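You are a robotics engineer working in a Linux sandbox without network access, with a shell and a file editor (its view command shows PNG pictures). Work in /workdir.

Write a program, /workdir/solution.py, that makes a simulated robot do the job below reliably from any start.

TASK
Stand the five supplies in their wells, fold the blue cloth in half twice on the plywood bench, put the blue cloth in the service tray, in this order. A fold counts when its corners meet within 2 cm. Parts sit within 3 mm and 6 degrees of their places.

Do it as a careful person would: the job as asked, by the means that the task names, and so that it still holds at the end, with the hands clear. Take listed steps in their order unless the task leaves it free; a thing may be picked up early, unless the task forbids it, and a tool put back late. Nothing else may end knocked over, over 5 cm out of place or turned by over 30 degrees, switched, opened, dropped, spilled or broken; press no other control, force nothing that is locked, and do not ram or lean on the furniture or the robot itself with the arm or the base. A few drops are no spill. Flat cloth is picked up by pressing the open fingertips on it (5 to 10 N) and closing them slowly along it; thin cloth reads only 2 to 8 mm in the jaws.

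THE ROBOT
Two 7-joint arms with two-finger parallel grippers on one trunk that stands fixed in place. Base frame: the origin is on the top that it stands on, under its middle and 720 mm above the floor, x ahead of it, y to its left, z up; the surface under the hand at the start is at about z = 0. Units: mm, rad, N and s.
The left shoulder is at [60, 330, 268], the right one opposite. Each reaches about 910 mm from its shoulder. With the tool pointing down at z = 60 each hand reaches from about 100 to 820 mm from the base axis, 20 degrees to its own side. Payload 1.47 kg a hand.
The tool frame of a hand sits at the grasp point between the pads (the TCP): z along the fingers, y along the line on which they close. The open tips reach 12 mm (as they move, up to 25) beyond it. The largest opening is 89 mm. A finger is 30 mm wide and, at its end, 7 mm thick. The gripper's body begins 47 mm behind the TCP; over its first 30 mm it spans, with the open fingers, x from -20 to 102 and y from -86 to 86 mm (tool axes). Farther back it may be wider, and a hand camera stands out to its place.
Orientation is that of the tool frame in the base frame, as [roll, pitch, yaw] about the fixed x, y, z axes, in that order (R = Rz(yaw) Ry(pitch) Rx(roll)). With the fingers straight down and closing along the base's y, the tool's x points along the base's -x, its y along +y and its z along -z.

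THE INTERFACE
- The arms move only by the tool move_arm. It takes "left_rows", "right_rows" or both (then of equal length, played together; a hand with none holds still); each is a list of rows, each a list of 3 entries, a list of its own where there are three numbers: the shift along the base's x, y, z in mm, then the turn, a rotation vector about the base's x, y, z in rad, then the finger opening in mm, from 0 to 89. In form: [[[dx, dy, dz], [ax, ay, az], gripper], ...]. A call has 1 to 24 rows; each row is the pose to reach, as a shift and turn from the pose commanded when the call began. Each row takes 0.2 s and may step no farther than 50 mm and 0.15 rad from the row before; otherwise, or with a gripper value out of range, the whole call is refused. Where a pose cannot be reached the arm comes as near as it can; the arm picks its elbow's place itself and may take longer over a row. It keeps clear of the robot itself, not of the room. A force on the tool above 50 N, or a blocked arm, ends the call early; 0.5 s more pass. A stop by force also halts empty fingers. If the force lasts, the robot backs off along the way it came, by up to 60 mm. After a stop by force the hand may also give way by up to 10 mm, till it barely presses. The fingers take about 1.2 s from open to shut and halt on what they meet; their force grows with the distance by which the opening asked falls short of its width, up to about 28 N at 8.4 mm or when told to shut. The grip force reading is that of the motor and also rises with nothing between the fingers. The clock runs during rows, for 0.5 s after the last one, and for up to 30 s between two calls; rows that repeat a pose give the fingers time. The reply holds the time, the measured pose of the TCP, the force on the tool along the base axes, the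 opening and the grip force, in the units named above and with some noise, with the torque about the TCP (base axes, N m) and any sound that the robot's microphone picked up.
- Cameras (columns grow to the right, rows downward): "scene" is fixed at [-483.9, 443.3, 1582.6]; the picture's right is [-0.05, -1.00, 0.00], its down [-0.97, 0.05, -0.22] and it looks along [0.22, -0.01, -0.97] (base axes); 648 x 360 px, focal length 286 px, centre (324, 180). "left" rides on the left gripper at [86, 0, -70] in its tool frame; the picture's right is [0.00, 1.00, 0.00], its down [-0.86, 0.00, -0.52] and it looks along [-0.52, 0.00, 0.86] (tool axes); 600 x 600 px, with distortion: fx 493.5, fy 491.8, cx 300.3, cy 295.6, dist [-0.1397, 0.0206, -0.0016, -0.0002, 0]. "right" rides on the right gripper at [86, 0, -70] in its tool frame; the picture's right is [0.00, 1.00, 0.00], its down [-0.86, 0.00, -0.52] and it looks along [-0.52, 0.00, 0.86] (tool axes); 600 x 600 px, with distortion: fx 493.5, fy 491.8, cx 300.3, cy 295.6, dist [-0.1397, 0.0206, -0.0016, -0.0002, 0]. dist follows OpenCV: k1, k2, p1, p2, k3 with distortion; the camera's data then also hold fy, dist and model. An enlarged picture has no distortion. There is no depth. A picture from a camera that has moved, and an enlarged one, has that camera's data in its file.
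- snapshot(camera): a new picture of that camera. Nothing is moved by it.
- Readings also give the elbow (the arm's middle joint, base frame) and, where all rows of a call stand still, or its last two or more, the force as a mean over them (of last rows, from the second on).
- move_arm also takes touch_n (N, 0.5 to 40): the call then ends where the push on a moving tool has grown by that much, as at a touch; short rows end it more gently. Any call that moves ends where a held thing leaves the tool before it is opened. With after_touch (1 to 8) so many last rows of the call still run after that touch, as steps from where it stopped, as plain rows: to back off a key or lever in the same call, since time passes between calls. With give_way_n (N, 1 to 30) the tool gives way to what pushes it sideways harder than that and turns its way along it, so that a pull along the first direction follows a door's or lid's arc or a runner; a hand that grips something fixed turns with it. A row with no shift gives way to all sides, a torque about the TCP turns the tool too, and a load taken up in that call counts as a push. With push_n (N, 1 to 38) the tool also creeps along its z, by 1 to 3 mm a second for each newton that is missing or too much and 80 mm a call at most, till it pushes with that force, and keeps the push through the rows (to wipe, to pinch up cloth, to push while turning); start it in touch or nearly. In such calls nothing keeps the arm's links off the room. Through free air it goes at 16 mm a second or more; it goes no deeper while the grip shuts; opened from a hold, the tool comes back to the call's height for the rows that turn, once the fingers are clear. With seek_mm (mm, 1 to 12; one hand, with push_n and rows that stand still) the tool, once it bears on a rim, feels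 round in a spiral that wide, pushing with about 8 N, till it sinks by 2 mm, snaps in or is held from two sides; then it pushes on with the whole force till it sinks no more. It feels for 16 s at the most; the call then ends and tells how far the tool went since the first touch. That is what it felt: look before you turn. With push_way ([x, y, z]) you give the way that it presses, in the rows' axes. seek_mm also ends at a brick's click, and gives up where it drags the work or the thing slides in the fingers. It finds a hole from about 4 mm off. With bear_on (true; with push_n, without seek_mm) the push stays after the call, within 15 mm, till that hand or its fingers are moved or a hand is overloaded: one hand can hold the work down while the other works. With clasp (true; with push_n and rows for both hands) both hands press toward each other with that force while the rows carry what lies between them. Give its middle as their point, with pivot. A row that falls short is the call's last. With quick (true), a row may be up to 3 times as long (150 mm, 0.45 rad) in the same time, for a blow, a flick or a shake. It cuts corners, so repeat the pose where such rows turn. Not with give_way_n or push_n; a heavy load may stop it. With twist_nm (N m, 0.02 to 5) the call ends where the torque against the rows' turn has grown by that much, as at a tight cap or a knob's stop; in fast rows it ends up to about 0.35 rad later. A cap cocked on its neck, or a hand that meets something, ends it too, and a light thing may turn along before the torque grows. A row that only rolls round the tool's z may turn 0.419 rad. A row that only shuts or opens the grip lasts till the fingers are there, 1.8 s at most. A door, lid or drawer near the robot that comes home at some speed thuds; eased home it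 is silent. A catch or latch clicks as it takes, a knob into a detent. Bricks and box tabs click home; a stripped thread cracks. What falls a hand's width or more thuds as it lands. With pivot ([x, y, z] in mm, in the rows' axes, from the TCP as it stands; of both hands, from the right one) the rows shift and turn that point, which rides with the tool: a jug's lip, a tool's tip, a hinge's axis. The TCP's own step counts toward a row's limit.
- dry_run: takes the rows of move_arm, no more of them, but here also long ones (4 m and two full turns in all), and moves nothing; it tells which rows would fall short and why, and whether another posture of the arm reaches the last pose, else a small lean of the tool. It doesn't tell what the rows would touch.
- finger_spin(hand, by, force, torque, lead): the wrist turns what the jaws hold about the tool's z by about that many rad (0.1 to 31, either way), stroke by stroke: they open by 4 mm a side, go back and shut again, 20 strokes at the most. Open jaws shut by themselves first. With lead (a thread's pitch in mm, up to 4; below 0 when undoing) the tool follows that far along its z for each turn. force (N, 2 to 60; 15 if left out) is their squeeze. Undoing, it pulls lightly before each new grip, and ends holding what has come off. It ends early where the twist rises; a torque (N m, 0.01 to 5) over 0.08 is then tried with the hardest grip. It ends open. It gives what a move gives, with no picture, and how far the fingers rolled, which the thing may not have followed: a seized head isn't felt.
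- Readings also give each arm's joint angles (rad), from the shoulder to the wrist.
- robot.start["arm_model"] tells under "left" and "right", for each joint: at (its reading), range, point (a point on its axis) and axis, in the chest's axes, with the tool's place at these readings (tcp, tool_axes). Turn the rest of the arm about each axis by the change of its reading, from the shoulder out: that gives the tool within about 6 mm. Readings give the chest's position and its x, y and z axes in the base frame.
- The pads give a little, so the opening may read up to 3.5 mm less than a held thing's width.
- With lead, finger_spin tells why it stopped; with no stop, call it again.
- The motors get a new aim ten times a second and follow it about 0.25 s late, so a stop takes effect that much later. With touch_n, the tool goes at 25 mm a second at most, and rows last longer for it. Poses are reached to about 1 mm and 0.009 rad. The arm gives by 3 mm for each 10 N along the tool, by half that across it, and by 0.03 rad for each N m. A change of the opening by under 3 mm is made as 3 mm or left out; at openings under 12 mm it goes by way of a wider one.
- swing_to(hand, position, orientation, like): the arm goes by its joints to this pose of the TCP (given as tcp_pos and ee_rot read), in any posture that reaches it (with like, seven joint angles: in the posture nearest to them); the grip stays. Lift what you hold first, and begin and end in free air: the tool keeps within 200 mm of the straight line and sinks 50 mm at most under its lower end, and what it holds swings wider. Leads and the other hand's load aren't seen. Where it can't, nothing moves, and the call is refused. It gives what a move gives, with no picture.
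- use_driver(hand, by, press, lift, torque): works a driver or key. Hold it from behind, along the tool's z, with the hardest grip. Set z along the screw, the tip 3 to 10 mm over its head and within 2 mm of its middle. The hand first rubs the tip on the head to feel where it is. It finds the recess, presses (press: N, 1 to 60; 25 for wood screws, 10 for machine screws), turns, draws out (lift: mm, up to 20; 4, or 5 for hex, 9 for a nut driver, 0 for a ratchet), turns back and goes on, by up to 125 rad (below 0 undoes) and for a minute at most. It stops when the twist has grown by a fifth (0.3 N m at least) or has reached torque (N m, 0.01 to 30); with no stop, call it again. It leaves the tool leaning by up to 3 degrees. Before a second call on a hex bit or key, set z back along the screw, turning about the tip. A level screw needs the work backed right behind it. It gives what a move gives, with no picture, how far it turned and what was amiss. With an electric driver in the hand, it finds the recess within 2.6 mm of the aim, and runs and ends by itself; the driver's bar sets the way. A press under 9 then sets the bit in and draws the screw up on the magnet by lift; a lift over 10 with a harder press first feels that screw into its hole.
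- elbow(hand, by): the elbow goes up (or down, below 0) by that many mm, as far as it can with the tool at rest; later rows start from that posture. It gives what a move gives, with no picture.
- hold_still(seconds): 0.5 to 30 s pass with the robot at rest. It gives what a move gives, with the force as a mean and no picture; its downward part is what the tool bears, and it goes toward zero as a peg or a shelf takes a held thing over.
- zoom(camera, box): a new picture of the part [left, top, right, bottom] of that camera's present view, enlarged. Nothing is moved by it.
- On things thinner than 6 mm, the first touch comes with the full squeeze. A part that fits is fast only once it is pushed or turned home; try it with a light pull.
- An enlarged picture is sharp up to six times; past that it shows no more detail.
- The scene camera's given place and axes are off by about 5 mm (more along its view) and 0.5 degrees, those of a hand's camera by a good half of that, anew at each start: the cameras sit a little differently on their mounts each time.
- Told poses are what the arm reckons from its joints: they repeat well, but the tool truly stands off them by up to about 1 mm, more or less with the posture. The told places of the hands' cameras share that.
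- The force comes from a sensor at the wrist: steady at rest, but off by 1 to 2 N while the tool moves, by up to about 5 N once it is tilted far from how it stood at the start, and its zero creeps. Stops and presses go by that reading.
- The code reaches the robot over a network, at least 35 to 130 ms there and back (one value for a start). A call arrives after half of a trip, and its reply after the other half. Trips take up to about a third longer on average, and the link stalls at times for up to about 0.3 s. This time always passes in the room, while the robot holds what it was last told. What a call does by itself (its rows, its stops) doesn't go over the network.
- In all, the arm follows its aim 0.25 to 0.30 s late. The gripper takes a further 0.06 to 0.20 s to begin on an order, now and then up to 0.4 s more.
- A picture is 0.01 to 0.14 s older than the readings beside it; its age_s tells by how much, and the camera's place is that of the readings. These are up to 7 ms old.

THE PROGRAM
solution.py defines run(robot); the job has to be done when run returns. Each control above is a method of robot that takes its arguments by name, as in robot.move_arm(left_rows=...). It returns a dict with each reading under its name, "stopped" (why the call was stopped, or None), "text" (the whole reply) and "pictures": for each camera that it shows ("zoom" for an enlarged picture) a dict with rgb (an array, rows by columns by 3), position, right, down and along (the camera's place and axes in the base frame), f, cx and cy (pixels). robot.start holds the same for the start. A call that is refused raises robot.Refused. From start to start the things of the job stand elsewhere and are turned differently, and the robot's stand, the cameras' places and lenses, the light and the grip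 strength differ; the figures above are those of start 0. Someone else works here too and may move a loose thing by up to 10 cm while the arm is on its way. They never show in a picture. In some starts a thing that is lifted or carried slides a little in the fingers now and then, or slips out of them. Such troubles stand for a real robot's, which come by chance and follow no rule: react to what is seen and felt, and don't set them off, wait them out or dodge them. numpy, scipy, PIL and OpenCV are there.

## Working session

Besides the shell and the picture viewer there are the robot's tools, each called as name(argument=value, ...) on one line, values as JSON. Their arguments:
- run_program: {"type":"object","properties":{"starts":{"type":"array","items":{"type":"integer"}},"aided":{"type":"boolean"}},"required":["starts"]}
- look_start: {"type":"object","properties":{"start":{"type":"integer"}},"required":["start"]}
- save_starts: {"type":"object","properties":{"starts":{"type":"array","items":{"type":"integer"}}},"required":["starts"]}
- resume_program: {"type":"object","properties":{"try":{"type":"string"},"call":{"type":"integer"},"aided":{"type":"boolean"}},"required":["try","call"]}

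Start 0 reads:
time: 0.0
left_tcp_pos: [390.7, -30.9, 303.8]
left_ee_rot: [3.141, 0.0, 3.141]
left_wrist_force: [0.0, 0.0, 0.0]
left_ft_torque: [0.0, 0.0, 0.0]
left_gripper_width: 88.9
left_gripper_force: 0.0
left_joint angles: [0.768, 0.033, 0.063, 1.784, -0.002, 1.325, -2.311]
left_elbow: [102.0, 284.1, 558.9]
right_tcp_pos: [355.7, -533.0, 348.3]
right_ee_rot: [-3.141, 0.0, -3.141]
right_wrist_force: [0.0, 0.0, 0.0]
right_ft_torque: [0.0, 0.0, 0.0]
right_gripper_width: 88.9
right_gripper_force: 0.0
right_joint angles: [-0.948, -0.422, 0.271, 2.089, 0.11, 1.461, 2.429]
right_elbow: [27.9, -261.9, 556.1]
chest position: [-0.2, 0.1, 267.8]
chest axes: [[1.0, -0.0002, 0.0], [0.0002, 1.0, 0.0], [0.0, 0.0, 1.0]]
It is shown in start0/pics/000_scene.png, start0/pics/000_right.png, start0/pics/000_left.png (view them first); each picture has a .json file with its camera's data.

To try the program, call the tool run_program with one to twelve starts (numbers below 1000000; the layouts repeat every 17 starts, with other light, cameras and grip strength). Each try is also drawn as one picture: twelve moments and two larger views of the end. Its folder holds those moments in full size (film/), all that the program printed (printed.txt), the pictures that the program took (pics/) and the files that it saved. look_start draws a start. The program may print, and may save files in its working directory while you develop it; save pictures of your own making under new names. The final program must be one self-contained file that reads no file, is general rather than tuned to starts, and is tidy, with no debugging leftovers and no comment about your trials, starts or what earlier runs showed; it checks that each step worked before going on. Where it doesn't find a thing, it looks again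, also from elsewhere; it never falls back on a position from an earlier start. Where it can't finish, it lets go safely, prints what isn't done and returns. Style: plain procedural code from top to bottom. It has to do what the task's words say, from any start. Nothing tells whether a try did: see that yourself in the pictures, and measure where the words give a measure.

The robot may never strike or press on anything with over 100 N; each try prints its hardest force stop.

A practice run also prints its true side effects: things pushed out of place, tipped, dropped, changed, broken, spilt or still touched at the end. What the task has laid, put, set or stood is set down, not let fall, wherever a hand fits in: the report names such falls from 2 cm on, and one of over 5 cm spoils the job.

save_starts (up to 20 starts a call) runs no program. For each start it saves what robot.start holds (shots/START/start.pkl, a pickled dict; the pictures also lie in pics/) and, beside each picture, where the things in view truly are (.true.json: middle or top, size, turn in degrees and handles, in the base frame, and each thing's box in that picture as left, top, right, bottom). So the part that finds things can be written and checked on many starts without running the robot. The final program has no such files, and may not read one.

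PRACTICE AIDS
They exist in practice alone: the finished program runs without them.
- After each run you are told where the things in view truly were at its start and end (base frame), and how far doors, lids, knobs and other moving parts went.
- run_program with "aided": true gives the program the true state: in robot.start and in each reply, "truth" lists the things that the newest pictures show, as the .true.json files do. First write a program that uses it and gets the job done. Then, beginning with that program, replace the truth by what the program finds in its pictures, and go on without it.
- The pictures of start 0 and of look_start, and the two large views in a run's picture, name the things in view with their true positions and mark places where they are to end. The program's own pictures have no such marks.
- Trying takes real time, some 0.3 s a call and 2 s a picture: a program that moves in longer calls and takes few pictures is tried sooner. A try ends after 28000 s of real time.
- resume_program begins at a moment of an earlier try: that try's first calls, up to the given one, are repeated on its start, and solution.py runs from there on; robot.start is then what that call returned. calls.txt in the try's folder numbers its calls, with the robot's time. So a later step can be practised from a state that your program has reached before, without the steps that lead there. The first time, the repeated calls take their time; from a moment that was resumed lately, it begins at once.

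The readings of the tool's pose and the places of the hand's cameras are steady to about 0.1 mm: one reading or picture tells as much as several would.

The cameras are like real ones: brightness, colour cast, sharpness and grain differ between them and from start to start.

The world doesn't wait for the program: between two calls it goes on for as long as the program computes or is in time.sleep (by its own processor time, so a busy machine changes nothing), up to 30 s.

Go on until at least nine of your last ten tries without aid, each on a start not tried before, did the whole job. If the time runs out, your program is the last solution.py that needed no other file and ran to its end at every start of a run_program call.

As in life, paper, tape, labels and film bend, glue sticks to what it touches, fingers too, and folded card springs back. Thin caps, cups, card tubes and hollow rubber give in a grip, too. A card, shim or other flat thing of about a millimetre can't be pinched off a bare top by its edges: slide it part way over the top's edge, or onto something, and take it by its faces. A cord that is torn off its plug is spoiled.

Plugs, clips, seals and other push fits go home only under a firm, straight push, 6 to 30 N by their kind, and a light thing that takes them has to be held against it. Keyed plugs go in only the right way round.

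```bash
cd /workdir; ls -laR . | head -50; cat start0/pics/*.json; nproc; free -g; python3 -c "import cv2, numpy, scipy; print(cv2.__version__, numpy.__version__, scipy.__version__)"
```

```text
.:
total 16
drwxr-xr-x  4 agent agent 4096 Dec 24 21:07 .
drwxr-xr-x 22 root  root  4096 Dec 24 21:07 ..
drwxr-xr-x  2 agent agent 4096 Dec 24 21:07 pics
drwxr-xr-x  3 agent agent 4096 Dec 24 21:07 start0

./pics:
total 8
drwxr-xr-x 2 agent agent 4096 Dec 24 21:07 .
drwxr-xr-x 4 agent agent 4096 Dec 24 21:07 ..

./start0:
total 12
drwxr-xr-x 3 agent agent 4096 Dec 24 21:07 .
drwxr-xr-x 4 agent agent 4096 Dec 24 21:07 ..
drwxr-xr-x 2 agent agent 4096 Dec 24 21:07 pics

./start0/pics:
total 1144
drwxr-xr-x 2 agent agent   4096 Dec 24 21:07 .
drwxr-xr-x 3 agent agent   4096 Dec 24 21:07 ..
-rw-r--r-- 1 agent agent    272 Jan  1  1970 000_left.json
-rw-r--r-- 1 agent agent 372983 Jan  1  1970 000_left.png
-rw-r--r-- 1 agent agent    272 Jan  1  1970 000_right.json
-rw-r--r-- 1 agent agent 373998 Jan  1  1970 000_right.png
-rw-r--r-- 1 agent agent    198 Jan  1  1970 000_scene.json
-rw-r--r-- 1 agent agent 394132 Jan  1  1970 000_scene.png
{"position": [304.7, -30.7, 374.0], "right": [0.0004, 1.0, -0.0009], "down": [0.8558, 0.0002, 0.5174], "along": [0.5174, -0.001, -0.8558], "f": 493.5, "cx": 300.3, "cy": 295.6, "fy": 491.8, "dist": [-0.1397, 0.0206, -0.0016, -0.0002, 0], "model": "radial", "age_s": 0.035}{"position": [268.3, -532.3, 417.7], "right": [0.0003, 1.0, -0.001], "down": [0.8558, 0.0003, 0.5174], "along": [0.5174, -0.001, -0.8558], "f": 493.5, "cx": 300.3, "cy": 295.6, "fy": 491.8, "dist": [-0.1397, 0.0206, -0.0016, -0.0002, 0], "model": "radial", "age_s": 0.021}{"position": [-483.9, 443.3, 1582.6], "right": [-0.0524, -0.9986, 0.0], "down": [-0.9731, 0.0511, -0.2246], "along":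 [0.2243, -0.0118, -0.9745], "f": 286.2, "cx": 324.0, "cy": 180.0, "age_s": 0.048}2
               total        used        free      shared  buff/cache   available
Mem:               3           0           3           0           0           3
Swap:              0           0           0
4.12.0 2.3.5 1.16.1
```

View /workdir/start0/pics/000_scene.png

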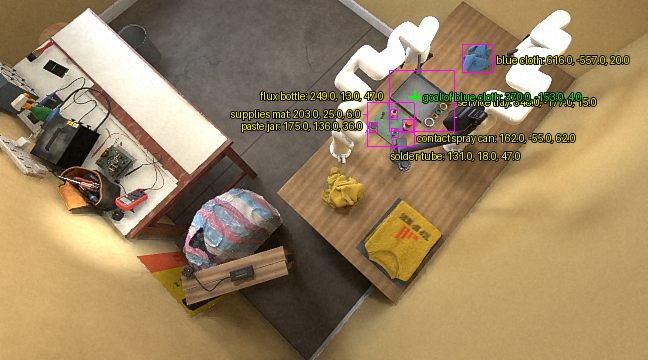

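View /workdir/start0/pics/000_right.png

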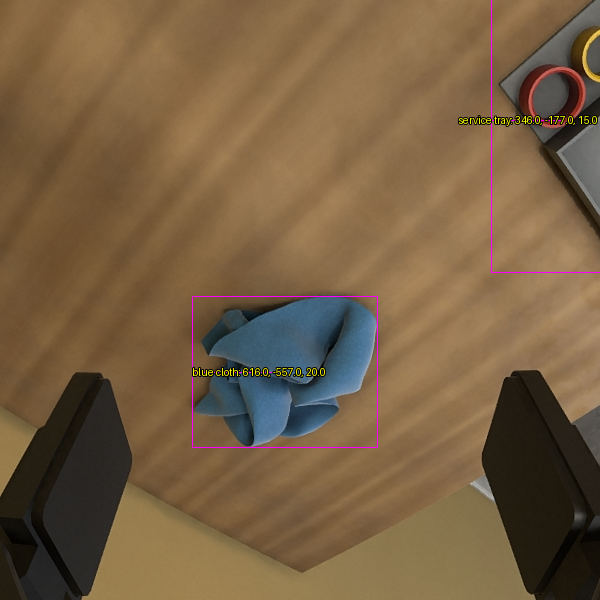

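View /workdir/start0/pics/000_left.png

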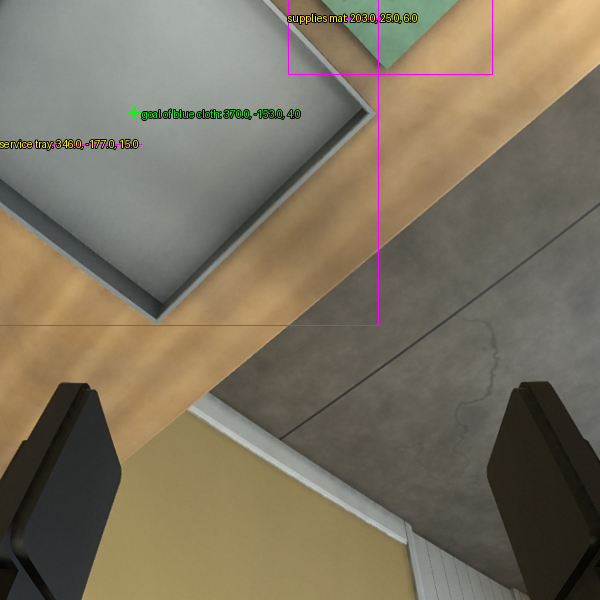

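save_starts(starts=[0,1,2,3,4,5,6,7,8,9,10,11,12,13,14,15,16])

```text
shots/0: start.pkl, pics/000_scene.true.json, pics/000_right.true.json, pics/000_left.true.json
shots/1: start.pkl, pics/000_scene.true.json, pics/000_right.true.json, pics/000_left.true.json
shots/2: start.pkl, pics/000_scene.true.json, pics/000_right.true.json, pics/000_left.true.json
shots/3: start.pkl, pics/000_scene.true.json, pics/000_right.true.json, pics/000_left.true.json
shots/4: start.pkl, pics/000_scene.true.json, pics/000_right.true.json, pics/000_left.true.json
shots/5: start.pkl, pics/000_scene.true.json, pics/000_right.true.json, pics/000_left.true.json
shots/6: start.pkl, pics/000_scene.true.json, pics/000_right.true.json, pics/000_left.true.json
shots/7: start.pkl, pics/000_scene.true.json, pics/000_right.true.json, pics/000_left.true.json
shots/8: start.pkl, pics/000_scene.true.json, pics/000_right.true.json, pics/000_left.true.json
shots/9: start.pkl, pics/000_scene.true.json, pics/000_right.true.json, pics/000_left.true.json
shots/10: start.pkl, pics/000_scene.true.json, pics/000_right.true.json, pics/000_left.true.json
shots/11: start.pkl, pics/000_scene.true.json, pics/000_right.true.json, pics/000_left.true.json
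shots/12: start.pkl, pics/000_scene.true.json, pics/000_right.true.json, pics/000_left.true.json
shots/13: start.pkl, pics/000_scene.true.json, pics/000_right.true.json, pics/000_left.true.json
shots/14: start.pkl, pics/000_scene.true.json, pics/000_right.true.json, pics/000_left.true.json
shots/15: start.pkl, pics/000_scene.true.json, pics/000_right.true.json, pics/000_left.true.json
shots/16: start.pkl, pics/000_scene.true.json, pics/000_right.true.json, pics/000_left.true.json
```

```bash
cd /workdir; ls -R shots/0; for f in shots/0/pics/*.true.json; do echo $f; cat $f; echo; done; python3 -c "
import pickle
s=pickle.load(open('shots/0/start.pkl','rb'))
for k,v in s.items():
    if k=='pictures':
        for c,p in v.items(): print(c,{a:(b if a!='rgb' else b.shape) for a,b in p.items()})
    else: print(k,':',v)
"
```

```text
shots/0:
pics
start.pkl

shots/0/pics:
000_left.json
000_left.png
000_left.true.json
000_right.json
000_right.png
000_right.true.json
000_scene.json
000_scene.png
000_scene.true.json
shots/0/pics/000_left.true.json
{"time_s": 0.0, "things": [{"name": "contact spray can", "centre": [162.0, -55.0, 62.0], "size": [38.0, 38.0, 100.0], "yaw": 104.0, "tilt": 0, "foot_top_z": [12.0, 112.0]}, {"name": "flux bottle", "centre": [249.0, 13.0, 47.0], "size": [32.0, 32.0, 70.0], "yaw": -58.0, "tilt": 0, "foot_top_z": [12.0, 82.0]}, {"name": "solder tube", "centre": [131.0, 18.0, 47.0], "size": [24.0, 24.0, 70.0], "yaw": -116.0, "tilt": 0, "foot_top_z": [12.0, 82.0]}, {"name": "paste jar", "centre": [175.0, 136.0, 36.0], "size": [44.0, 44.0, 48.0], "yaw": -151.0, "tilt": 0, "foot_top_z": [12.0, 60.0]}, {"name": "blue cloth", "centre": [616.0, -557.0, 20.0], "corners": [[537.0, -467.0, 13.0], [538.0, -608.0, 9.0], [680.0, -662.0, 4.0], [697.0, -531.0, 16.0]],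 "top_z": 63.0, "own_corners": [[680.0, -662.0, 4.0], [686.0, -559.0, 2.0], [576.0, -476.0, 1.0], [577.0, -641.0, 5.0]], "lies_open": 0.24}, {"name": "plywood bench", "top": [134.0, -219.0, 0.0], "size": [1740.0, 840.0], "yaw": 135.0}, {"name": "service tray", "top": [370.0, -153.0, 4.0], "size": [236.0, 236.0], "yaw": 135.0}, {"name": "service tray", "centre": [346.0, -177.0, 15.0], "size": [244.0, 312.0, 30.0], "yaw": 135.0, "tilt": 0, "foot_top_z": [0.0, 30.0], "box": [-29, -33, 378, 325]}, {"name": "supplies mat", "centre": [203.0, 25.0, 6.0], "size": [200.0, 200.0, 12.0], "yaw": 136.0, "tilt": 0, "foot_top_z": [0.0, 12.0], "box": [288, -34, 492, 74]}]}
shots/0/pics/000_right.true.json
{"time_s": 0.0, "things": [{"name": "contact spray can", "centre": [162.0, -55.0, 62.0], "size": [38.0, 38.0, 100.0], "yaw": 104.0, "tilt": 0, "foot_top_z": [12.0, 112.0]}, {"name": "flux bottle", "centre": [249.0, 13.0, 47.0], "size": [32.0, 32.0, 70.0], "yaw": -58.0, "tilt": 0, "foot_top_z": [12.0, 82.0]}, {"name": "solder tube", "centre": [131.0, 18.0, 47.0], "size": [24.0, 24.0, 70.0], "yaw": -116.0, "tilt": 0, "foot_top_z": [12.0, 82.0]}, {"name": "paste jar", "centre": [175.0, 136.0, 36.0], "size": [44.0, 44.0, 48.0], "yaw": -151.0, "tilt": 0, "foot_top_z": [12.0, 60.0]}, {"name": "blue cloth", "centre": [616.0, -557.0, 20.0], "corners": [[537.0, -467.0, 13.0], [538.0, -608.0, 9.0], [680.0, -662.0, 4.0], [697.0, -531.0, 16.0]], "top_z": 63.0, "own_corners": [[680.0, -662.0, 4.0], [686.0, -559.0, 2.0], [576.0, -476.0, 1.0], [577.0, -641.0, 5.0]], "lies_open": 0.24, "box": [192, 296, 377, 447]}, {"name": "plywood bench", "top": [134.0, -219.0, 0.0], "size": [1740.0, 840.0], "yaw": 135.0}, {"name": "service tray", "top": [370.0, -153.0, 4.0], "size": [236.0, 236.0], "yaw": 135.0}, {"name":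 "service tray", "centre": [346.0, -177.0, 15.0], "size": [244.0, 312.0, 30.0], "yaw": 135.0, "tilt": 0, "foot_top_z": [0.0, 30.0], "box": [491, -26, 629, 272]}, {"name": "supplies mat", "centre": [203.0, 25.0, 6.0], "size": [200.0, 200.0, 12.0], "yaw": 136.0, "tilt": 0, "foot_top_z": [0.0, 12.0]}]}
shots/0/pics/000_scene.true.json
{"time_s": 0.0, "things": [{"name": "contact spray can", "centre": [162.0, -55.0, 62.0], "size": [38.0, 38.0, 100.0], "yaw": 104.0, "tilt": 0, "foot_top_z": [12.0, 112.0], "box": [402, 119, 413, 132]}, {"name": "flux bottle", "centre": [249.0, 13.0, 47.0], "size": [32.0, 32.0, 70.0], "yaw": -58.0, "tilt": 0, "foot_top_z": [12.0, 82.0], "box": [390, 109, 397, 119]}, {"name": "solder tube", "centre": [131.0, 18.0, 47.0], "size": [24.0, 24.0, 70.0], "yaw": -116.0, "tilt": 0, "foot_top_z": [12.0, 82.0], "box": [391, 128, 398, 137]}, {"name": "paste jar", "centre": [175.0, 136.0, 36.0], "size": [44.0, 44.0, 48.0], "yaw": -151.0, "tilt": 0, "foot_top_z": [12.0, 60.0], "box": [369, 122, 377, 132]}, {"name": "blue cloth", "centre": [616.0, -557.0, 20.0], "corners": [[537.0, -467.0, 13.0], [538.0, -608.0, 9.0], [680.0, -662.0, 4.0], [697.0, -531.0, 16.0]], "top_z": 63.0, "own_corners": [[680.0, -662.0, 4.0], [686.0, -559.0, 2.0], [576.0, -476.0, 1.0], [577.0, -641.0, 5.0]], "lies_open": 0.24, "box": [462, 44, 492, 72]}, {"name": "plywood bench", "top": [134.0, -219.0, 0.0], "size": [1740.0, 840.0], "yaw": 135.0}, {"name": "service tray", "top": [370.0, -153.0, 4.0], "size": [236.0, 236.0], "yaw": 135.0}, {"name": "service tray", "centre": [346.0, -177.0, 15.0], "size": [244.0, 312.0, 30.0], "yaw": 135.0, "tilt": 0, "foot_top_z": [0.0, 30.0], "box": [389, 70, 454, 131]}, {"name": "supplies mat", "centre": [203.0, 25.0, 6.0], "size": [200.0, 200.0, 12.0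], "yaw": 136.0, "tilt": 0, "foot_top_z": [0.0, 12.0], "box": [367, 102, 414, 146]}]}
stopped : None
text : time: 0.0
left_tcp_pos: [390.7, -30.9, 303.8]
left_ee_rot: [3.141, 0.0, 3.141]
left_wrist_force: [0.0, 0.0, 0.0]
left_ft_torque: [0.0, 0.0, 0.0]
left_gripper_width: 88.9
left_gripper_force: 0.0
left_joint angles: [0.768, 0.033, 0.063, 1.784, -0.002, 1.325, -2.311]
left_elbow: [102.0, 284.1, 558.9]
right_tcp_pos: [355.7, -533.0, 348.3]
right_ee_rot: [-3.141, 0.0, -3.141]
right_wrist_force: [0.0, 0.0, 0.0]
right_ft_torque: [0.0, 0.0, 0.0]
right_gripper_width: 88.9
right_gripper_force: 0.0
right_joint angles: [-0.948, -0.422, 0.271, 2.089, 0.11, 1.461, 2.429]
right_elbow: [27.9, -261.9, 556.1]
chest position: [-0.2, 0.1, 267.8]
chest axes: [[1.0, -0.0002, 0.0], [0.0002, 1.0, 0.0], [0.0, 0.0, 1.0]]
time : 0.0
left_tcp_pos : [390.7, -30.9, 303.8]
left_ee_rot : [3.141, 0.0, 3.141]
left_wrist_force : [0.0, 0.0, 0.0]
left_ft_torque : [0.0, 0.0, 0.0]
left_gripper_width : 88.9
left_gripper_force : 0.0
left_joint angles : [0.768, 0.033, 0.063, 1.784, -0.002, 1.325, -2.311]
left_elbow : [102.0, 284.1, 558.9]
right_tcp_pos : [355.7, -533.0, 348.3]
right_ee_rot : [-3.141, 0.0, -3.141]
right_wrist_force : [0.0, 0.0, 0.0]
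right_ft_torque : [0.0, 0.0, 0.0]
right_gripper_width : 88.9
right_gripper_force : 0.0
right_joint angles : [-0.948, -0.422, 0.271, 2.089, 0.11, 1.461, 2.429]
right_elbow : [27.9, -261.9, 556.1]
chest position : [-0.2, 0.1, 267.8]
chest axes : [[1.0, -0.0002, 0.0], [0.0002, 1.0, 0.0], [0.0, 0.0, 1.0]]
scene {'position': array([-483.9,  443.3, 1582.6]), 'right': array([-0.0524, -0.9986,  0.    ]), 'down': array([-0.9731,  0.0511, -0.2246]), 'along': array([ 0.2243, -0.0118, -0.9745]), 'f': 286.2, 'cx': 324.0, 'cy': 180.0, 'age_s': 0.048, 'rgb': (360, 648, 3)}
right {'position': array([ 268.3, -532.3,  417.7]), 'right': array([ 3.e-04,  1.e+00, -1.e-03]), 'down': array([8.558e-01, 3.000e-04, 5.174e-01]), 'along': array([ 0.5174, -0.001 , -0.8558]), 'f': 493.5, 'cx': 300.3, 'cy': 295.6, 'fy': 491.8, 'dist': array([-0.1397,  0.0206, -0.0016, -0.0002,  0.    ]), 'model': 'radial', 'age_s': 0.021, 'rgb': (600, 600, 3)}
left {'position': array([304.7, -30.7, 374. ]), 'right': array([ 4.e-04,  1.e+00, -9.e-04]), 'down': array([8.558e-01, 2.000e-04, 5.174e-01]), 'along': array([ 0.5174, -0.001 , -0.8558]), 'f': 493.5, 'cx': 300.3, 'cy': 295.6, 'fy': 491.8, 'dist': array([-0.1397,  0.0206, -0.0016, -0.0002,  0.    ]), 'model': 'radial', 'age_s': 0.035, 'rgb': (600, 600, 3)}
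arm_model : {'left': {'at': [0.76794, 0.03316, 0.06248, 1.78442, -0.00192, 1.32401, -2.31134], 'range': [[-3.05433, 3.05433], [-2.02458, 2.05949], [-3.05433, 3.05433], [-0.05236, 3.15905], [-3.05433, 3.05433], [-1.65806, 3.10669], [-3.05433, 3.05433]], 'point': [[60.0, 330.0, 0.0], [60.0, 330.0, 0.0], [67.0, 323.2, 292.9], [102.4, 284.5, 291.1], [339.2, 25.4, 282.6], [339.2, 25.4, 282.6], [390.5, -30.8, 185.6]], 'axis': [[0.0, 0.0, -1.0], [0.6946, 0.7194, 0.0], [-0.0239, 0.0231, -0.9995], [0.7381, 0.6747, -0.0021], [-0.6538, 0.7161, 0.2443], [0.7385, 0.6743, -0.0001], [0.0001, 0.0001, 1.0]], 'slides': [False, False, False, False, False, False, False], 'tcp': [390.4, -30.8, 35.8], 'tool_axes': [[-1.0, 0.0006, 0.0001], [0.0006, 1.0, -0.0001], [-0.0001, -0.0001, -1.0]]}, 'right': {'at': [-0.94754, -0.42185, 0.2707, 2.08933, 0.1103, 1.46067, 2.43002], 'range': [[-3.05433, 3.05433], [-2.02458, 2.05949], [-3.05433, 3.05433], [-0.05236, 3.15905], [-3.05433, 3.05433], [-1.65806, 3.10669], [-3.05433, 3.05433]], 'point': [[60.0, -330.0, 0.0], [60.0, -330.0, 0.0], [-10.0, -232.6, 267.4], [28.3, -261.9, 288.1], [298.1, -483.3, 327.1], [298.1, -483.3, 327.1], [355.7, -533.0, 230.2]], 'axis': [[0.0, 0.0, 1.0], [0.812, 0.5836, 0.0], [-0.2389, 0.3324, 0.9124], [0.6401, 0.7605, -0.1095], [0.7527, -0.6492, -0.1095], [0.6532, 0.7572, 0.0], [0.0003, -0.0002, -1.0]], 'slides': [False, False, False, False, False, False, False], 'tcp': [355.7, -533.0, 80.4], 'tool_axes': [[-1.0, 0.0002, -0.0003], [0.0002, 1.0, -0.0002], [0.0003, -0.0002, -1.0]]}}
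```

```bash
cd /workdir; cat > summ.py <<'E'
import json,pickle,sys
for s in range(17):
    st=pickle.load(open(f'shots/{s}/start.pkl','rb'))
    print('---',s,st['left_tcp_pos'],st['left_ee_rot'],st['right_tcp_pos'],st['right_ee_rot'],st['chest position'], st['pictures']['scene']['position'], st['pictures']['scene']['f'])
    seen={}
    for c in ['scene','left','right']:
        for t in json.load(open(f'shots/{s}/pics/000_{c}.true.json'))['things']:
            t.pop('box',None)
            seen[json.dumps(t)]=t
    for t in seen.values():
        if t['name']=='blue cloth': print('  cloth',t['centre'],t['top_z'],t['lies_open'])
        else: print('  ',t['name'],t.get('centre',t.get('top')),t.get('size'),t.get('yaw'),t.get('tilt'))
E
python3 summ.py
python3 -c "
from PIL import Image
W=Image.new('RGB',(648*3,360*6))
for s in range(17):
    W.paste(Image.open(f'shots/{s}/pics/000_scene.png'),((s%3)*648,(s//3)*360))
W.save('/tmp/all.png')
"
```

```text
--- 0 [390.7, -30.9, 303.8] [3.141, 0.0, 3.141] [355.7, -533.0, 348.3] [-3.141, 0.0, -3.141] [-0.2, 0.1, 267.8] [-483.9  443.3 1582.6] 286.2
   contact spray can [162.0, -55.0, 62.0] [38.0, 38.0, 100.0] 104.0 0
   flux bottle [249.0, 13.0, 47.0] [32.0, 32.0, 70.0] -58.0 0
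   solder tube [131.0, 18.0, 47.0] [24.0, 24.0, 70.0] -116.0 0
   paste jar [175.0, 136.0, 36.0] [44.0, 44.0, 48.0] -151.0 0
  cloth [616.0, -557.0, 20.0] 63.0 0.24
   plywood bench [134.0, -219.0, 0.0] [1740.0, 840.0] 135.0 None
   service tray [370.0, -153.0, 4.0] [236.0, 236.0] 135.0 None
   service tray [346.0, -177.0, 15.0] [244.0, 312.0, 30.0] 135.0 0
   supplies mat [203.0, 25.0, 6.0] [200.0, 200.0, 12.0] 136.0 0
--- 1 [463.1, -0.9, 242.9] [-3.141, 0.0, -3.141] [376.1, -378.4, 302.2] [-3.142, 0.0, 3.142] [0.2, 0.2, 268.0] [ 342.7   -2.1 1526.7] 265.3
   contact spray can [99.0, 173.0, 62.0] [38.0, 38.0, 100.0] 23.0 0
   flux bottle [139.0, 110.0, 47.0] [32.0, 32.0, 70.0] 151.0 0
   glue tube [10.0, 170.0, 10.0] [20.0, 20.0, 60.0] 43.0 90
   paste jar [194.0, 144.0, 36.0] [44.0, 44.0, 48.0] -33.0 0
  cloth [483.0, -496.0, 21.0] 60.0 0.22
   plywood bench [64.0, -148.0, 0.0] [1740.0, 840.0] 135.0 None
   service tray [300.0, -82.0, 4.0] [236.0, 236.0] 135.0 None
   service tray [276.0, -106.0, 15.0] [244.0, 312.0, 30.0] 135.0 0
   supplies mat [134.0, 106.0, 6.0] [200.0, 200.0, 12.0] 135.0 0
--- 2 [462.6, -24.1, 248.2] [-3.141, 0.002, 3.141] [474.7, -417.4, 314.2] [-3.141, 0.0, -3.14] [-0.0, -0.0, 267.9] [-129.5 -201.8 1570.5] 352.5
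   contact spray can [147.0, -28.0, 62.0] [38.0, 38.0, 100.0] -109.0 0
   flux bottle [65.0, 171.0, 16.0] [32.0, 32.0, 70.0] 45.0 90
   solder tube [249.0, 184.0, 12.0] [24.0, 24.0, 70.0] -36.0 90
   glue tube [120.0, 214.0, 10.0] [20.0, 20.0, 60.0] 40.0 90
   paste jar [124.0, 49.0, 36.0] [44.0, 44.0, 48.0] 52.0 0
  cloth [532.0, -486.0, 24.0] 68.0 0.19
   plywood bench [99.0, -184.0, 0.0] [1740.0, 840.0] 135.0 None
   service tray [335.0, -117.0, 4.0] [236.0, 236.0] 135.0 None
   service tray [311.0, -141.0, 15.0] [244.0, 312.0, 30.0] 135.0 0
   supplies mat [170.0, 71.0, 6.0] [200.0, 200.0, 12.0] 135.0 0
--- 3 [390.4, -37.2, 337.2] [-3.14, 0.0, -3.142] [452.3, -440.0, 291.2] [3.141, 0.0, -3.142] [-0.0, 0.0, 267.9] [-408.9  370.6 1599.7] 242.8
   contact spray can [182.0, -20.0, 62.0] [38.0, 38.0, 100.0] 41.0 0
   flux bottle [325.0, 113.0, 16.0] [32.0, 32.0, 70.0] 134.0 90
   paste jar [181.0, 157.0, 36.0] [44.0, 44.0, 48.0] 10.0 0
  cloth [650.0, -525.0, 22.0] 71.0 0.21
   plywood bench [134.0, -219.0, 0.0] [1740.0, 840.0] 135.0 None
   service tray [370.0, -153.0, 4.0] [236.0, 236.0] 135.0 None
   service tray [346.0, -177.0, 15.0] [244.0, 312.0, 30.0] 135.0 0
   supplies mat [184.0, 44.0, 6.0] [200.0, 200.0, 12.0] 134.0 0
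--- 4 [462.1, -25.3, 320.1] [-3.141, 0.0, 3.141] [407.0, -495.3, 311.1] [3.142, 0.0, -3.138] [0.1, -0.1, 267.9] [ 539.   153.1 1519.7] 325.9
   contact spray can [235.0, 30.0, 62.0] [38.0, 38.0, 100.0] 41.0 0
   flux bottle [128.0, -6.0, 47.0] [32.0, 32.0, 70.0] 164.0 0
   solder tube [314.0, 61.0, 47.0] [24.0, 24.0, 70.0] -116.0 0
   glue tube [131.0, -85.0, 10.0] [20.0, 20.0, 60.0] 129.0 90
  cloth [640.0, -556.0, 21.0] 64.0 0.21
   plywood bench [134.0, -219.0, 0.0] [1740.0, 840.0] 135.0 None
   service tray [370.0, -153.0, 4.0] [236.0, 236.0] 135.0 None
   service tray [346.0, -177.0, 15.0] [244.0, 312.0, 30.0] 135.0 0
   supplies mat [176.0, 69.0, 6.0] [200.0, 200.0, 12.0] 131.0 0
--- 5 [462.8, 5.9, 325.5] [-3.142, 0.0, -3.141] [393.4, -448.6, 278.2] [3.141, 0.0, 3.14] [-0.1, 0.0, 268.1] [ 194.8  141.8 1598.3] 332.9
   contact spray can [87.0, -57.0, 19.0] [38.0, 38.0, 100.0] 140.0 90
   flux bottle [132.0, 176.0, 47.0] [32.0, 32.0, 70.0] 153.0 0
   paste jar [249.0, 142.0, 36.0] [44.0, 44.0, 48.0] -78.0 0
  cloth [589.0, -484.0, 22.0] 64.0 0.23
   plywood bench [99.0, -184.0, 0.0] [1740.0, 840.0] 135.0 None
   service tray [335.0, -117.0, 4.0] [236.0, 236.0] 135.0 None
   service tray [311.0, -141.0, 15.0] [244.0, 312.0, 30.0] 135.0 0
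   supplies mat [183.0, 85.0, 6.0] [200.0, 200.0, 12.0] 141.0 0
--- 6 [390.1, -36.0, 309.5] [-3.142, 0.0, -3.141] [412.1, -393.3, 287.1] [3.14, 0.0, 3.141] [0.1, 0.1, 267.9] [-101.8 -173.4 1593.7] 361.3
   contact spray can [184.0, 59.0, 62.0] [38.0, 38.0, 100.0] 41.0 0
   flux bottle [196.0, -39.0, 47.0] [32.0, 32.0, 70.0] -137.0 0
   solder tube [183.0, 159.0, 47.0] [24.0, 24.0, 70.0] -149.0 0
   glue tube [263.0, 112.0, 42.0] [20.0, 20.0, 60.0] -81.0 0
   paste jar [240.0, 6.0, 36.0] [44.0, 44.0, 48.0] -123.0 0
  cloth [583.0, -537.0, 22.0] 69.0 0.22
   service tray [370.0, -153.0, 4.0] [236.0, 236.0] 135.0 None
   service tray [346.0, -177.0, 15.0] [244.0, 312.0, 30.0] 135.0 0
   supplies mat [198.0, 42.0, 6.0] [200.0, 200.0, 12.0] 134.0 0
--- 7 [462.5, 18.8, 248.0] [-3.141, 0.0, 3.141] [303.6, -428.6, 253.4] [-3.141, 0.0, -3.142] [-0.1, -0.2, 268.1] [1442.1  836.7 1049.8] 412.9
   contact spray can [141.0, -39.0, 62.0] [38.0, 38.0, 100.0] -34.0 0
   flux bottle [105.0, 116.0, 47.0] [32.0, 32.0, 70.0] -11.0 0
   solder tube [122.0, 40.0, 47.0] [24.0, 24.0, 70.0] 132.0 0
   glue tube [243.0, 185.0, 10.0] [20.0, 20.0, 60.0] -52.0 90
   paste jar [233.0, 48.0, 36.0] [44.0, 44.0, 48.0] 19.0 0
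  cloth [528.0, -497.0, 20.0] 64.0 0.24
   plywood bench [99.0, -184.0, 0.0] [1740.0, 840.0] 135.0 None
   service tray [335.0, -117.0, 4.0] [236.0, 236.0] 135.0 None
   service tray [311.0, -141.0, 15.0] [244.0, 312.0, 30.0] 135.0 0
   supplies mat [163.0, 76.0, 6.0] [200.0, 200.0, 12.0] 132.0 0
--- 8 [386.3, -65.1, 346.2] [-3.141, -0.002, 3.142] [377.6, -547.5, 309.1] [-3.142, 0.0, -3.141] [0.1, 0.1, 268.0] [1028.8  679.  1106.4] 317.6
   contact spray can [76.0, 152.0, 19.0] [38.0, 38.0, 100.0] -132.0 90
   flux bottle [118.0, 45.0, 47.0] [32.0, 32.0, 70.0] 135.0 0
   solder tube [151.0, -103.0, 12.0] [24.0, 24.0, 70.0] 139.0 90
   glue tube [312.0, 3.0, 42.0] [20.0, 20.0, 60.0] -110.0 0
   paste jar [273.0, 175.0, 22.0] [44.0, 44.0, 48.0] -47.0 90
  cloth [590.0, -598.0, 21.0] 61.0 0.2
   plywood bench [134.0, -219.0, 0.0] [1740.0, 840.0] 135.0 None
   service tray [370.0, -153.0, 4.0] [236.0, 236.0] 135.0 None
   service tray [346.0, -177.0, 15.0] [244.0, 312.0, 30.0] 135.0 0
   supplies mat [205.0, 35.0, 6.0] [200.0, 200.0, 12.0] 135.0 0
--- 9 [459.7, -53.1, 222.3] [-3.141, 0.0, 3.141] [416.1, -450.5, 272.1] [3.141, 0.0, 3.142] [0.1, 0.1, 267.9] [ -88.1 -378.6 1529.7] 356.1
   contact spray can [290.0, 58.0, 62.0] [38.0, 38.0, 100.0] -96.0 0
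   flux bottle [159.0, -37.0, 47.0] [32.0, 32.0, 70.0] -71.0 0
   solder tube [236.0, 121.0, 47.0] [24.0, 24.0, 70.0] -118.0 0
   glue tube [118.0, 16.0, 42.0] [20.0, 20.0, 60.0] 119.0 0
   paste jar [198.0, 58.0, 36.0] [44.0, 44.0, 48.0] 125.0 0
  cloth [648.0, -522.0, 22.0] 63.0 0.21
   service tray [370.0, -153.0, 4.0] [236.0, 236.0] 135.0 None
   service tray [346.0, -177.0, 15.0] [244.0, 312.0, 30.0] 135.0 0
   supplies mat [203.0, 56.0, 6.0] [200.0, 200.0, 12.0] 124.0 0
--- 10 [461.4, -32.4, 288.7] [-3.142, -0.002, 3.142] [371.9, -432.3, 327.6] [3.142, 0.0, 3.139] [-0.1, -0.0, 267.8] [ 280.5   54.4 1590.5] 288.6
   contact spray can [208.0, 76.0, 62.0] [38.0, 38.0, 100.0] 38.0 0
   flux bottle [143.0, 117.0, 47.0] [32.0, 32.0, 70.0] -117.0 0
   solder tube [121.0, -48.0, 12.0] [24.0, 24.0, 70.0] 123.0 90
   paste jar [297.0, 72.0, 36.0] [44.0, 44.0, 48.0] -89.0 0
  cloth [633.0, -511.0, 19.0] 65.0 0.27
   plywood bench [134.0, -219.0, 0.0] [1740.0, 840.0] 135.0 None
   service tray [370.0, -153.0, 4.0] [236.0, 236.0] 135.0 None
   service tray [346.0, -177.0, 15.0] [244.0, 312.0, 30.0] 135.0 0
   supplies mat [210.0, 62.0, 6.0] [200.0, 200.0, 12.0] 123.0 0
--- 11 [461.5, 34.3, 221.7] [-3.142, 0.0, -3.142] [400.5, -499.8, 284.0] [3.14, 0.0, 3.14] [-0.0, 0.1, 268.0] [ 275.7   41.4 1569. ] 251.5
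   contact spray can [71.0, -66.0, 19.0] [38.0, 38.0, 100.0] -42.0 90
   paste jar [223.0, 145.0, 36.0] [44.0, 44.0, 48.0] 16.0 0
  cloth [559.0, -481.0, 20.0] 65.0 0.21
   plywood bench [99.0, -184.0, 0.0] [1740.0, 840.0] 135.0 None
   service tray [335.0, -117.0, 4.0] [236.0, 236.0] 135.0 None
   service tray [311.0, -141.0, 15.0] [244.0, 312.0, 30.0] 135.0 0
   supplies mat [145.0, 99.0, 6.0] [200.0, 200.0, 12.0] 138.0 0
--- 12 [388.9, -46.4, 306.7] [3.142, 0.0, 3.141] [435.3, -403.1, 314.6] [3.141, 0.0, -3.142] [0.0, 0.1, 267.8] [  72.2 -308.  1545.4] 215.4
   contact spray can [378.0, 98.0, 19.0] [38.0, 38.0, 100.0] 134.0 90
   solder tube [273.0, -32.0, 47.0] [24.0, 24.0, 70.0] 105.0 0
   paste jar [191.0, 27.0, 36.0] [44.0, 44.0, 48.0] -174.0 0
  cloth [538.0, -599.0, 20.0] 61.0 0.24
   service tray [370.0, -153.0, 4.0] [236.0, 236.0] 135.0 None
   service tray [346.0, -177.0, 15.0] [244.0, 312.0, 30.0] 135.0 0
   supplies mat [211.0, 40.0, 6.0] [200.0, 200.0, 12.0] 134.0 0
--- 13 [462.3, 15.0, 327.9] [-3.142, 0.0, -3.141] [444.3, -476.0, 248.4] [-3.142, -0.002, 3.14] [0.0, -0.0, 268.0] [ 380.9  110.  1547.1] 355.2
   contact spray can [101.0, 124.0, 62.0] [38.0, 38.0, 100.0] 129.0 0
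   flux bottle [318.0, 120.0, 16.0] [32.0, 32.0, 70.0] 134.0 90
   solder tube [179.0, -13.0, 47.0] [24.0, 24.0, 70.0] -146.0 0
   paste jar [223.0, 130.0, 36.0] [44.0, 44.0, 48.0] 120.0 0
  cloth [591.0, -548.0, 19.0] 60.0 0.23
   plywood bench [99.0, -184.0, 0.0] [1740.0, 840.0] 135.0 None
   service tray [335.0, -117.0, 4.0] [236.0, 236.0] 135.0 None
   service tray [311.0, -141.0, 15.0] [244.0, 312.0, 30.0] 135.0 0
   supplies mat [160.0, 68.0, 6.0] [200.0, 200.0, 12.0] 134.0 0
--- 14 [463.0, 2.1, 334.9] [3.141, 0.0, 3.141] [434.3, -421.1, 260.3] [3.14, 0.0, -3.138] [-0.1, -0.2, 268.2] [ 420.    50.6 1524.3] 316.5
   contact spray can [157.0, 104.0, 62.0] [38.0, 38.0, 100.0] -57.0 0
   flux bottle [98.0, 209.0, 16.0] [32.0, 32.0, 70.0] 49.0 90
   solder tube [200.0, 25.0, 47.0] [24.0, 24.0, 70.0] -42.0 0
   glue tube [56.0, 154.0, 10.0] [20.0, 20.0, 60.0] -132.0 90
   paste jar [220.0, 148.0, 36.0] [44.0, 44.0, 48.0] 100.0 0
  cloth [617.0, -517.0, 19.0] 64.0 0.22
   plywood bench [99.0, -184.0, 0.0] [1740.0, 840.0] 135.0 None
   service tray [335.0, -117.0, 4.0] [236.0, 236.0] 135.0 None
   service tray [311.0, -141.0, 15.0] [244.0, 312.0, 30.0] 135.0 0
   supplies mat [169.0, 67.0, 6.0] [200.0, 200.0, 12.0] 139.0 0
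--- 15 [457.2, 71.9, 249.8] [-3.142, 0.002, 3.141] [382.7, -315.5, 318.9] [3.141, 0.0, 3.14] [-0.1, -0.2, 268.0] [-423.9  311.9 1599.6] 343.0
   contact spray can [216.0, 65.0, 62.0] [38.0, 38.0, 100.0] -113.0 0
   flux bottle [114.0, 159.0, 47.0] [32.0, 32.0, 70.0] 14.0 0
   solder tube [125.0, 67.0, 47.0] [24.0, 24.0, 70.0] 105.0 0
   glue tube [171.0, 123.0, 42.0] [20.0, 20.0, 60.0] 141.0 0
   paste jar [237.0, 149.0, 36.0] [44.0, 44.0, 48.0] 62.0 0
  cloth [558.0, -431.0, 22.0] 67.0 0.2
   plywood bench [134.0, -149.0, 0.0] [1740.0, 840.0] 135.0 None
   service tray [371.0, -82.0, 4.0] [236.0, 236.0] 135.0 None
   service tray [346.0, -106.0, 15.0] [244.0, 312.0, 30.0] 135.0 0
   supplies mat [197.0, 119.0, 6.0] [200.0, 200.0, 12.0] 135.0 0
--- 16 [504.3, -28.3, 280.0] [-3.142, 0.0, -3.14] [413.1, -489.7, 256.9] [3.141, 0.0, 3.142] [-0.2, 0.0, 268.0] [-398.2  267.3 1613.9] 331.3
   contact spray can [105.0, 81.0, 62.0] [38.0, 38.0, 100.0] 27.0 0
   flux bottle [42.0, 166.0, 16.0] [32.0, 32.0, 70.0] -135.0 90
   solder tube [160.0, 126.0, 47.0] [24.0, 24.0, 70.0] -121.0 0
   glue tube [288.0, 50.0, 42.0] [20.0, 20.0, 60.0] 33.0 0
   paste jar [122.0, -2.0, 36.0] [44.0, 44.0, 48.0] 180.0 0
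  cloth [528.0, -562.0, 21.0] 63.0 0.21
   service tray [335.0, -117.0, 4.0] [236.0, 236.0] 135.0 None
   service tray [311.0, -141.0, 15.0] [244.0, 312.0, 30.0] 135.0 0
   supplies mat [170.0, 71.0, 6.0] [200.0, 200.0, 12.0] 135.0 0
```

View /tmp/all.png

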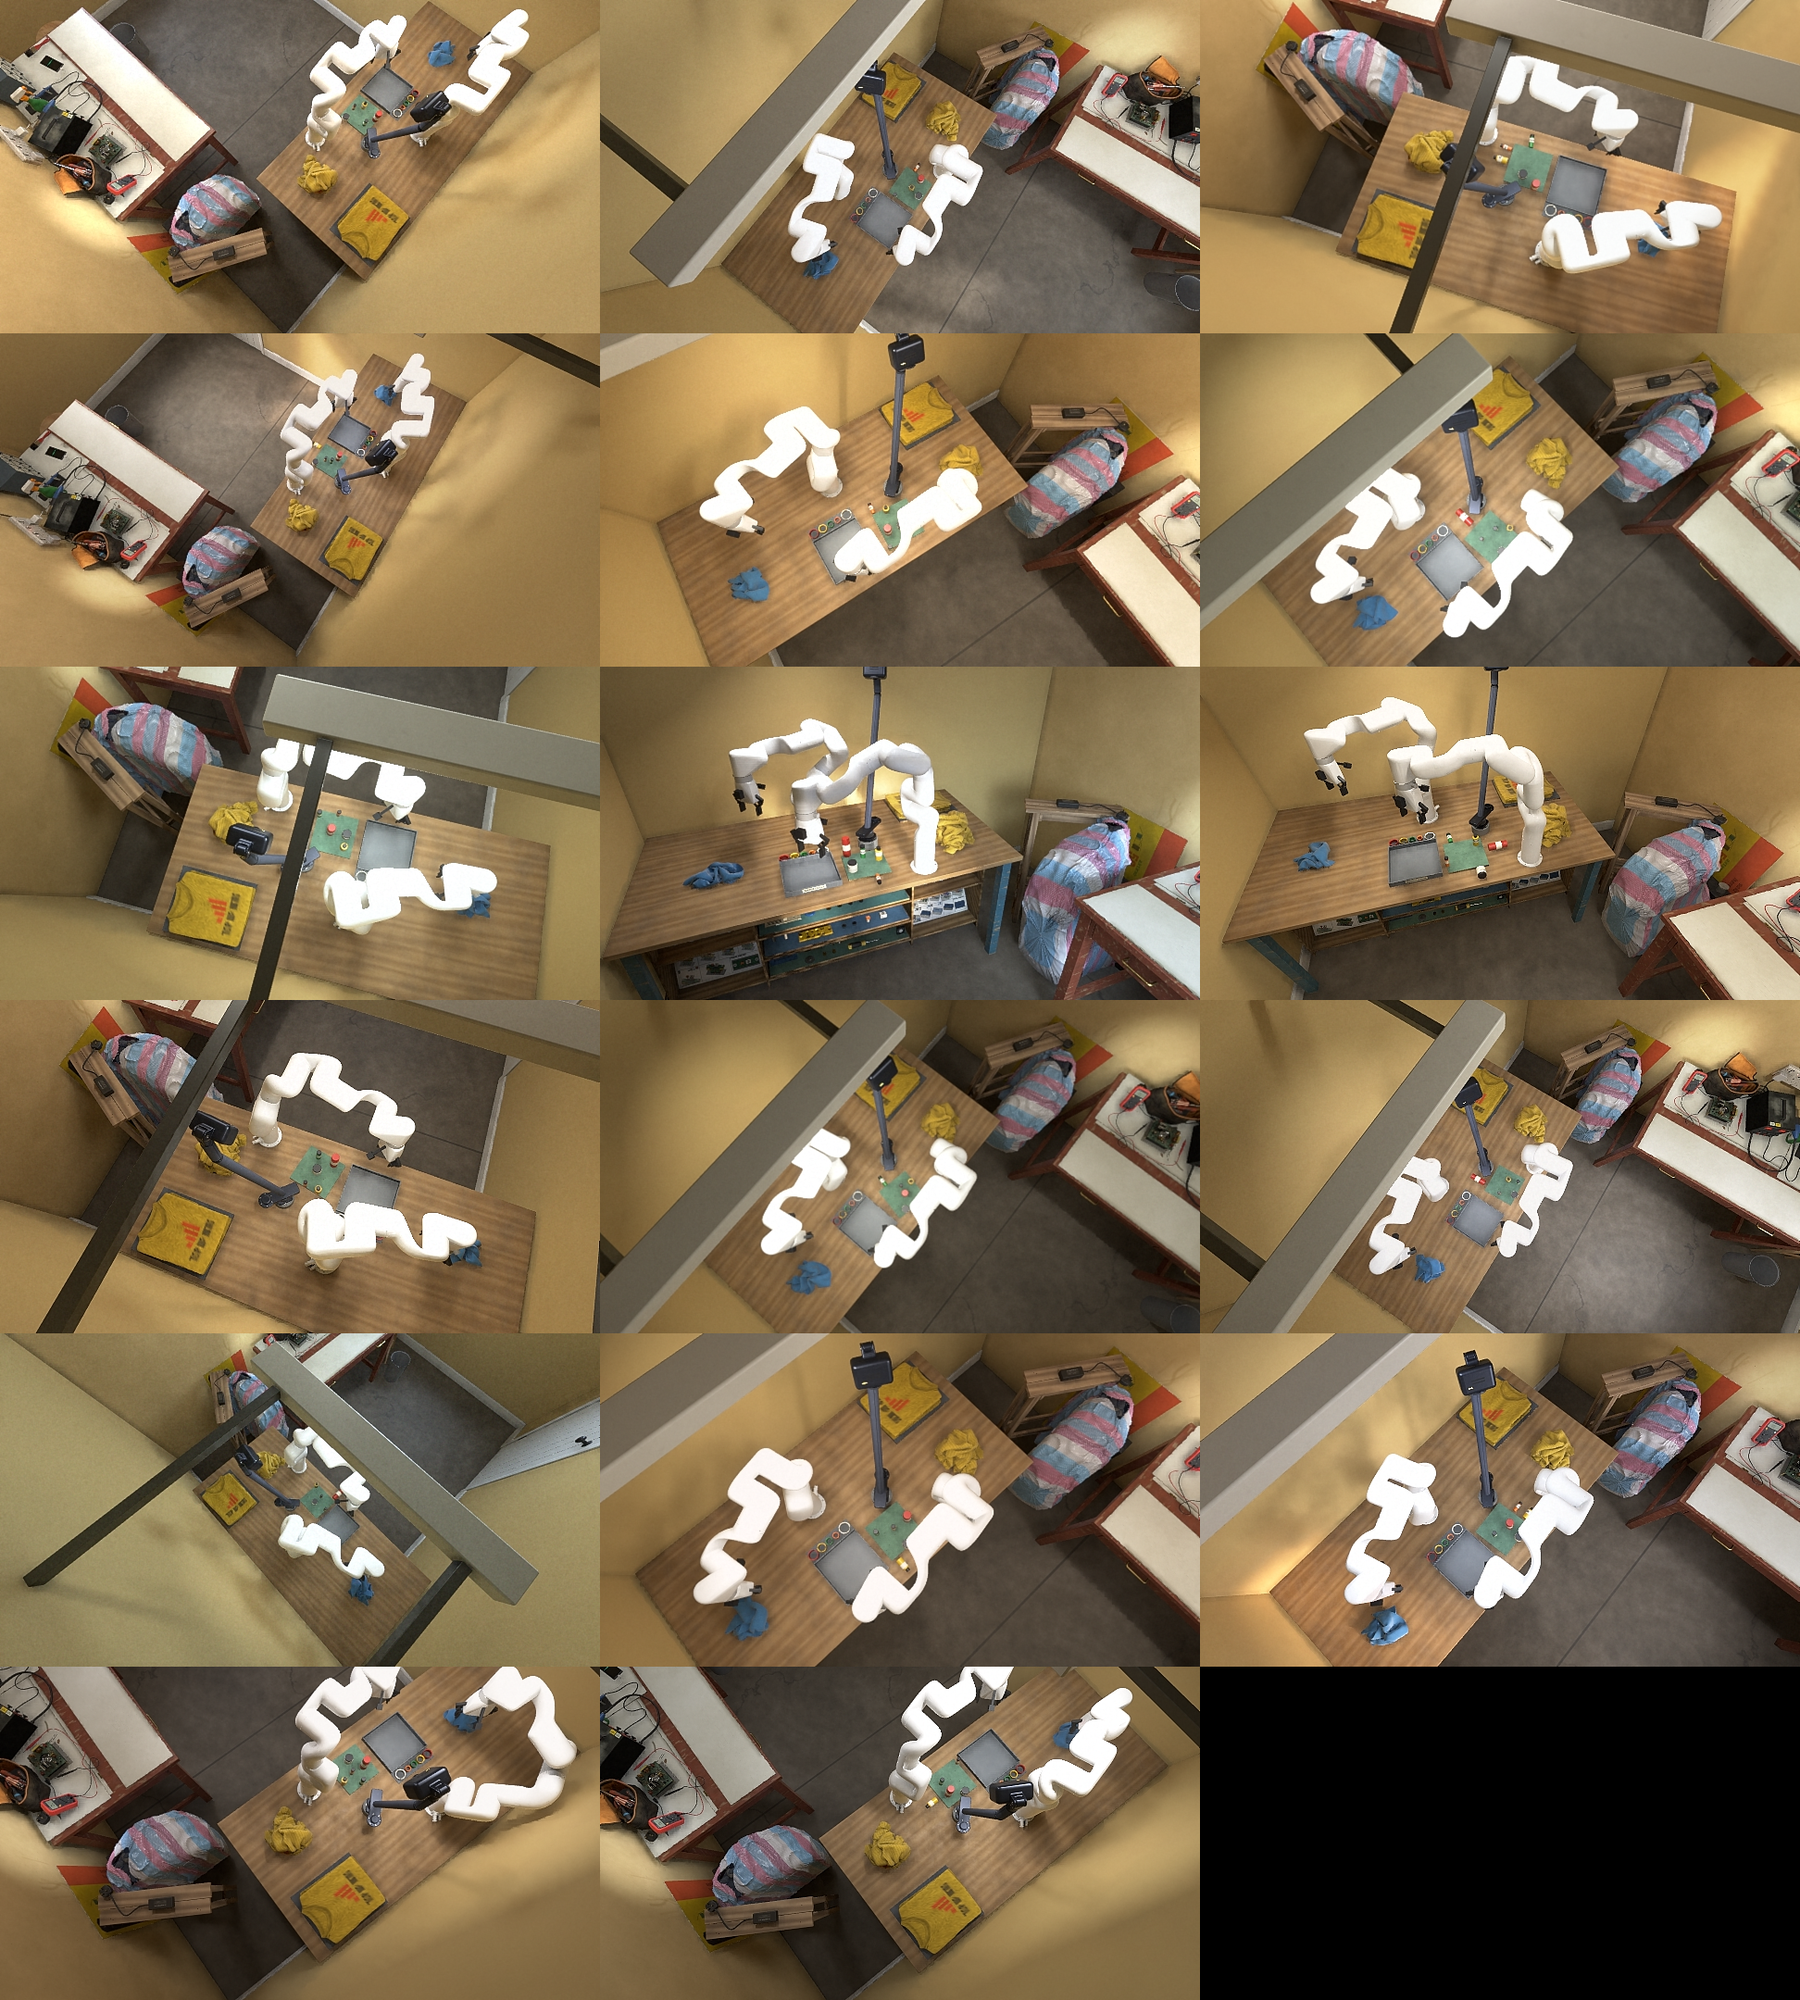

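look_start(start=8)

```text
time: 0.0
left_tcp_pos: [386.3, -65.1, 346.2]
left_ee_rot: [-3.141, -0.002, 3.142]
left_wrist_force: [0.0, 0.0, 0.0]
left_ft_torque: [0.0, 0.0, 0.0]
left_gripper_width: 88.8
left_gripper_force: 0.1
left_joint angles: [0.812, 0.124, 0.075, 1.553, -0.007, 1.466, -2.255]
left_elbow: [118.0, 263.0, 552.0]
right_tcp_pos: [377.6, -547.5, 309.1]
right_ee_rot: [-3.142, 0.0, -3.141]
right_wrist_force: [0.0, 0.0, 0.0]
right_ft_torque: [0.0, 0.0, 0.0]
right_gripper_width: 88.8
right_gripper_force: 0.0
right_joint angles: [-0.937, -0.335, 0.288, 2.131, 0.096, 1.335, 2.454]
right_elbow: [43.1, -282.0, 560.9]
chest position: [0.1, 0.1, 268.0]
chest axes: [[1.0, -0.0002, 0.0], [0.0002, 1.0, 0.0], [0.0, 0.0, 1.0]]
pictures: runs/002_start8/pics/000_scene.png, runs/002_start8/pics/000_right.png, runs/002_start8/pics/000_left.png
```

```bash
cd /workdir; python3 -c "
from PIL import Image
W=Image.new('RGB',(300*6,300*6))
for s in range(17):
    W.paste(Image.open(f'shots/{s}/pics/000_right.png').resize((300,300)),((s%6)*300,(s//6)*300))
    W.paste(Image.open(f'shots/{s}/pics/000_left.png').resize((300,300)),((s%6)*300,900+(s//6)*300))
W.save('/tmp/all.png')
"
```

```text
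(no output)
```

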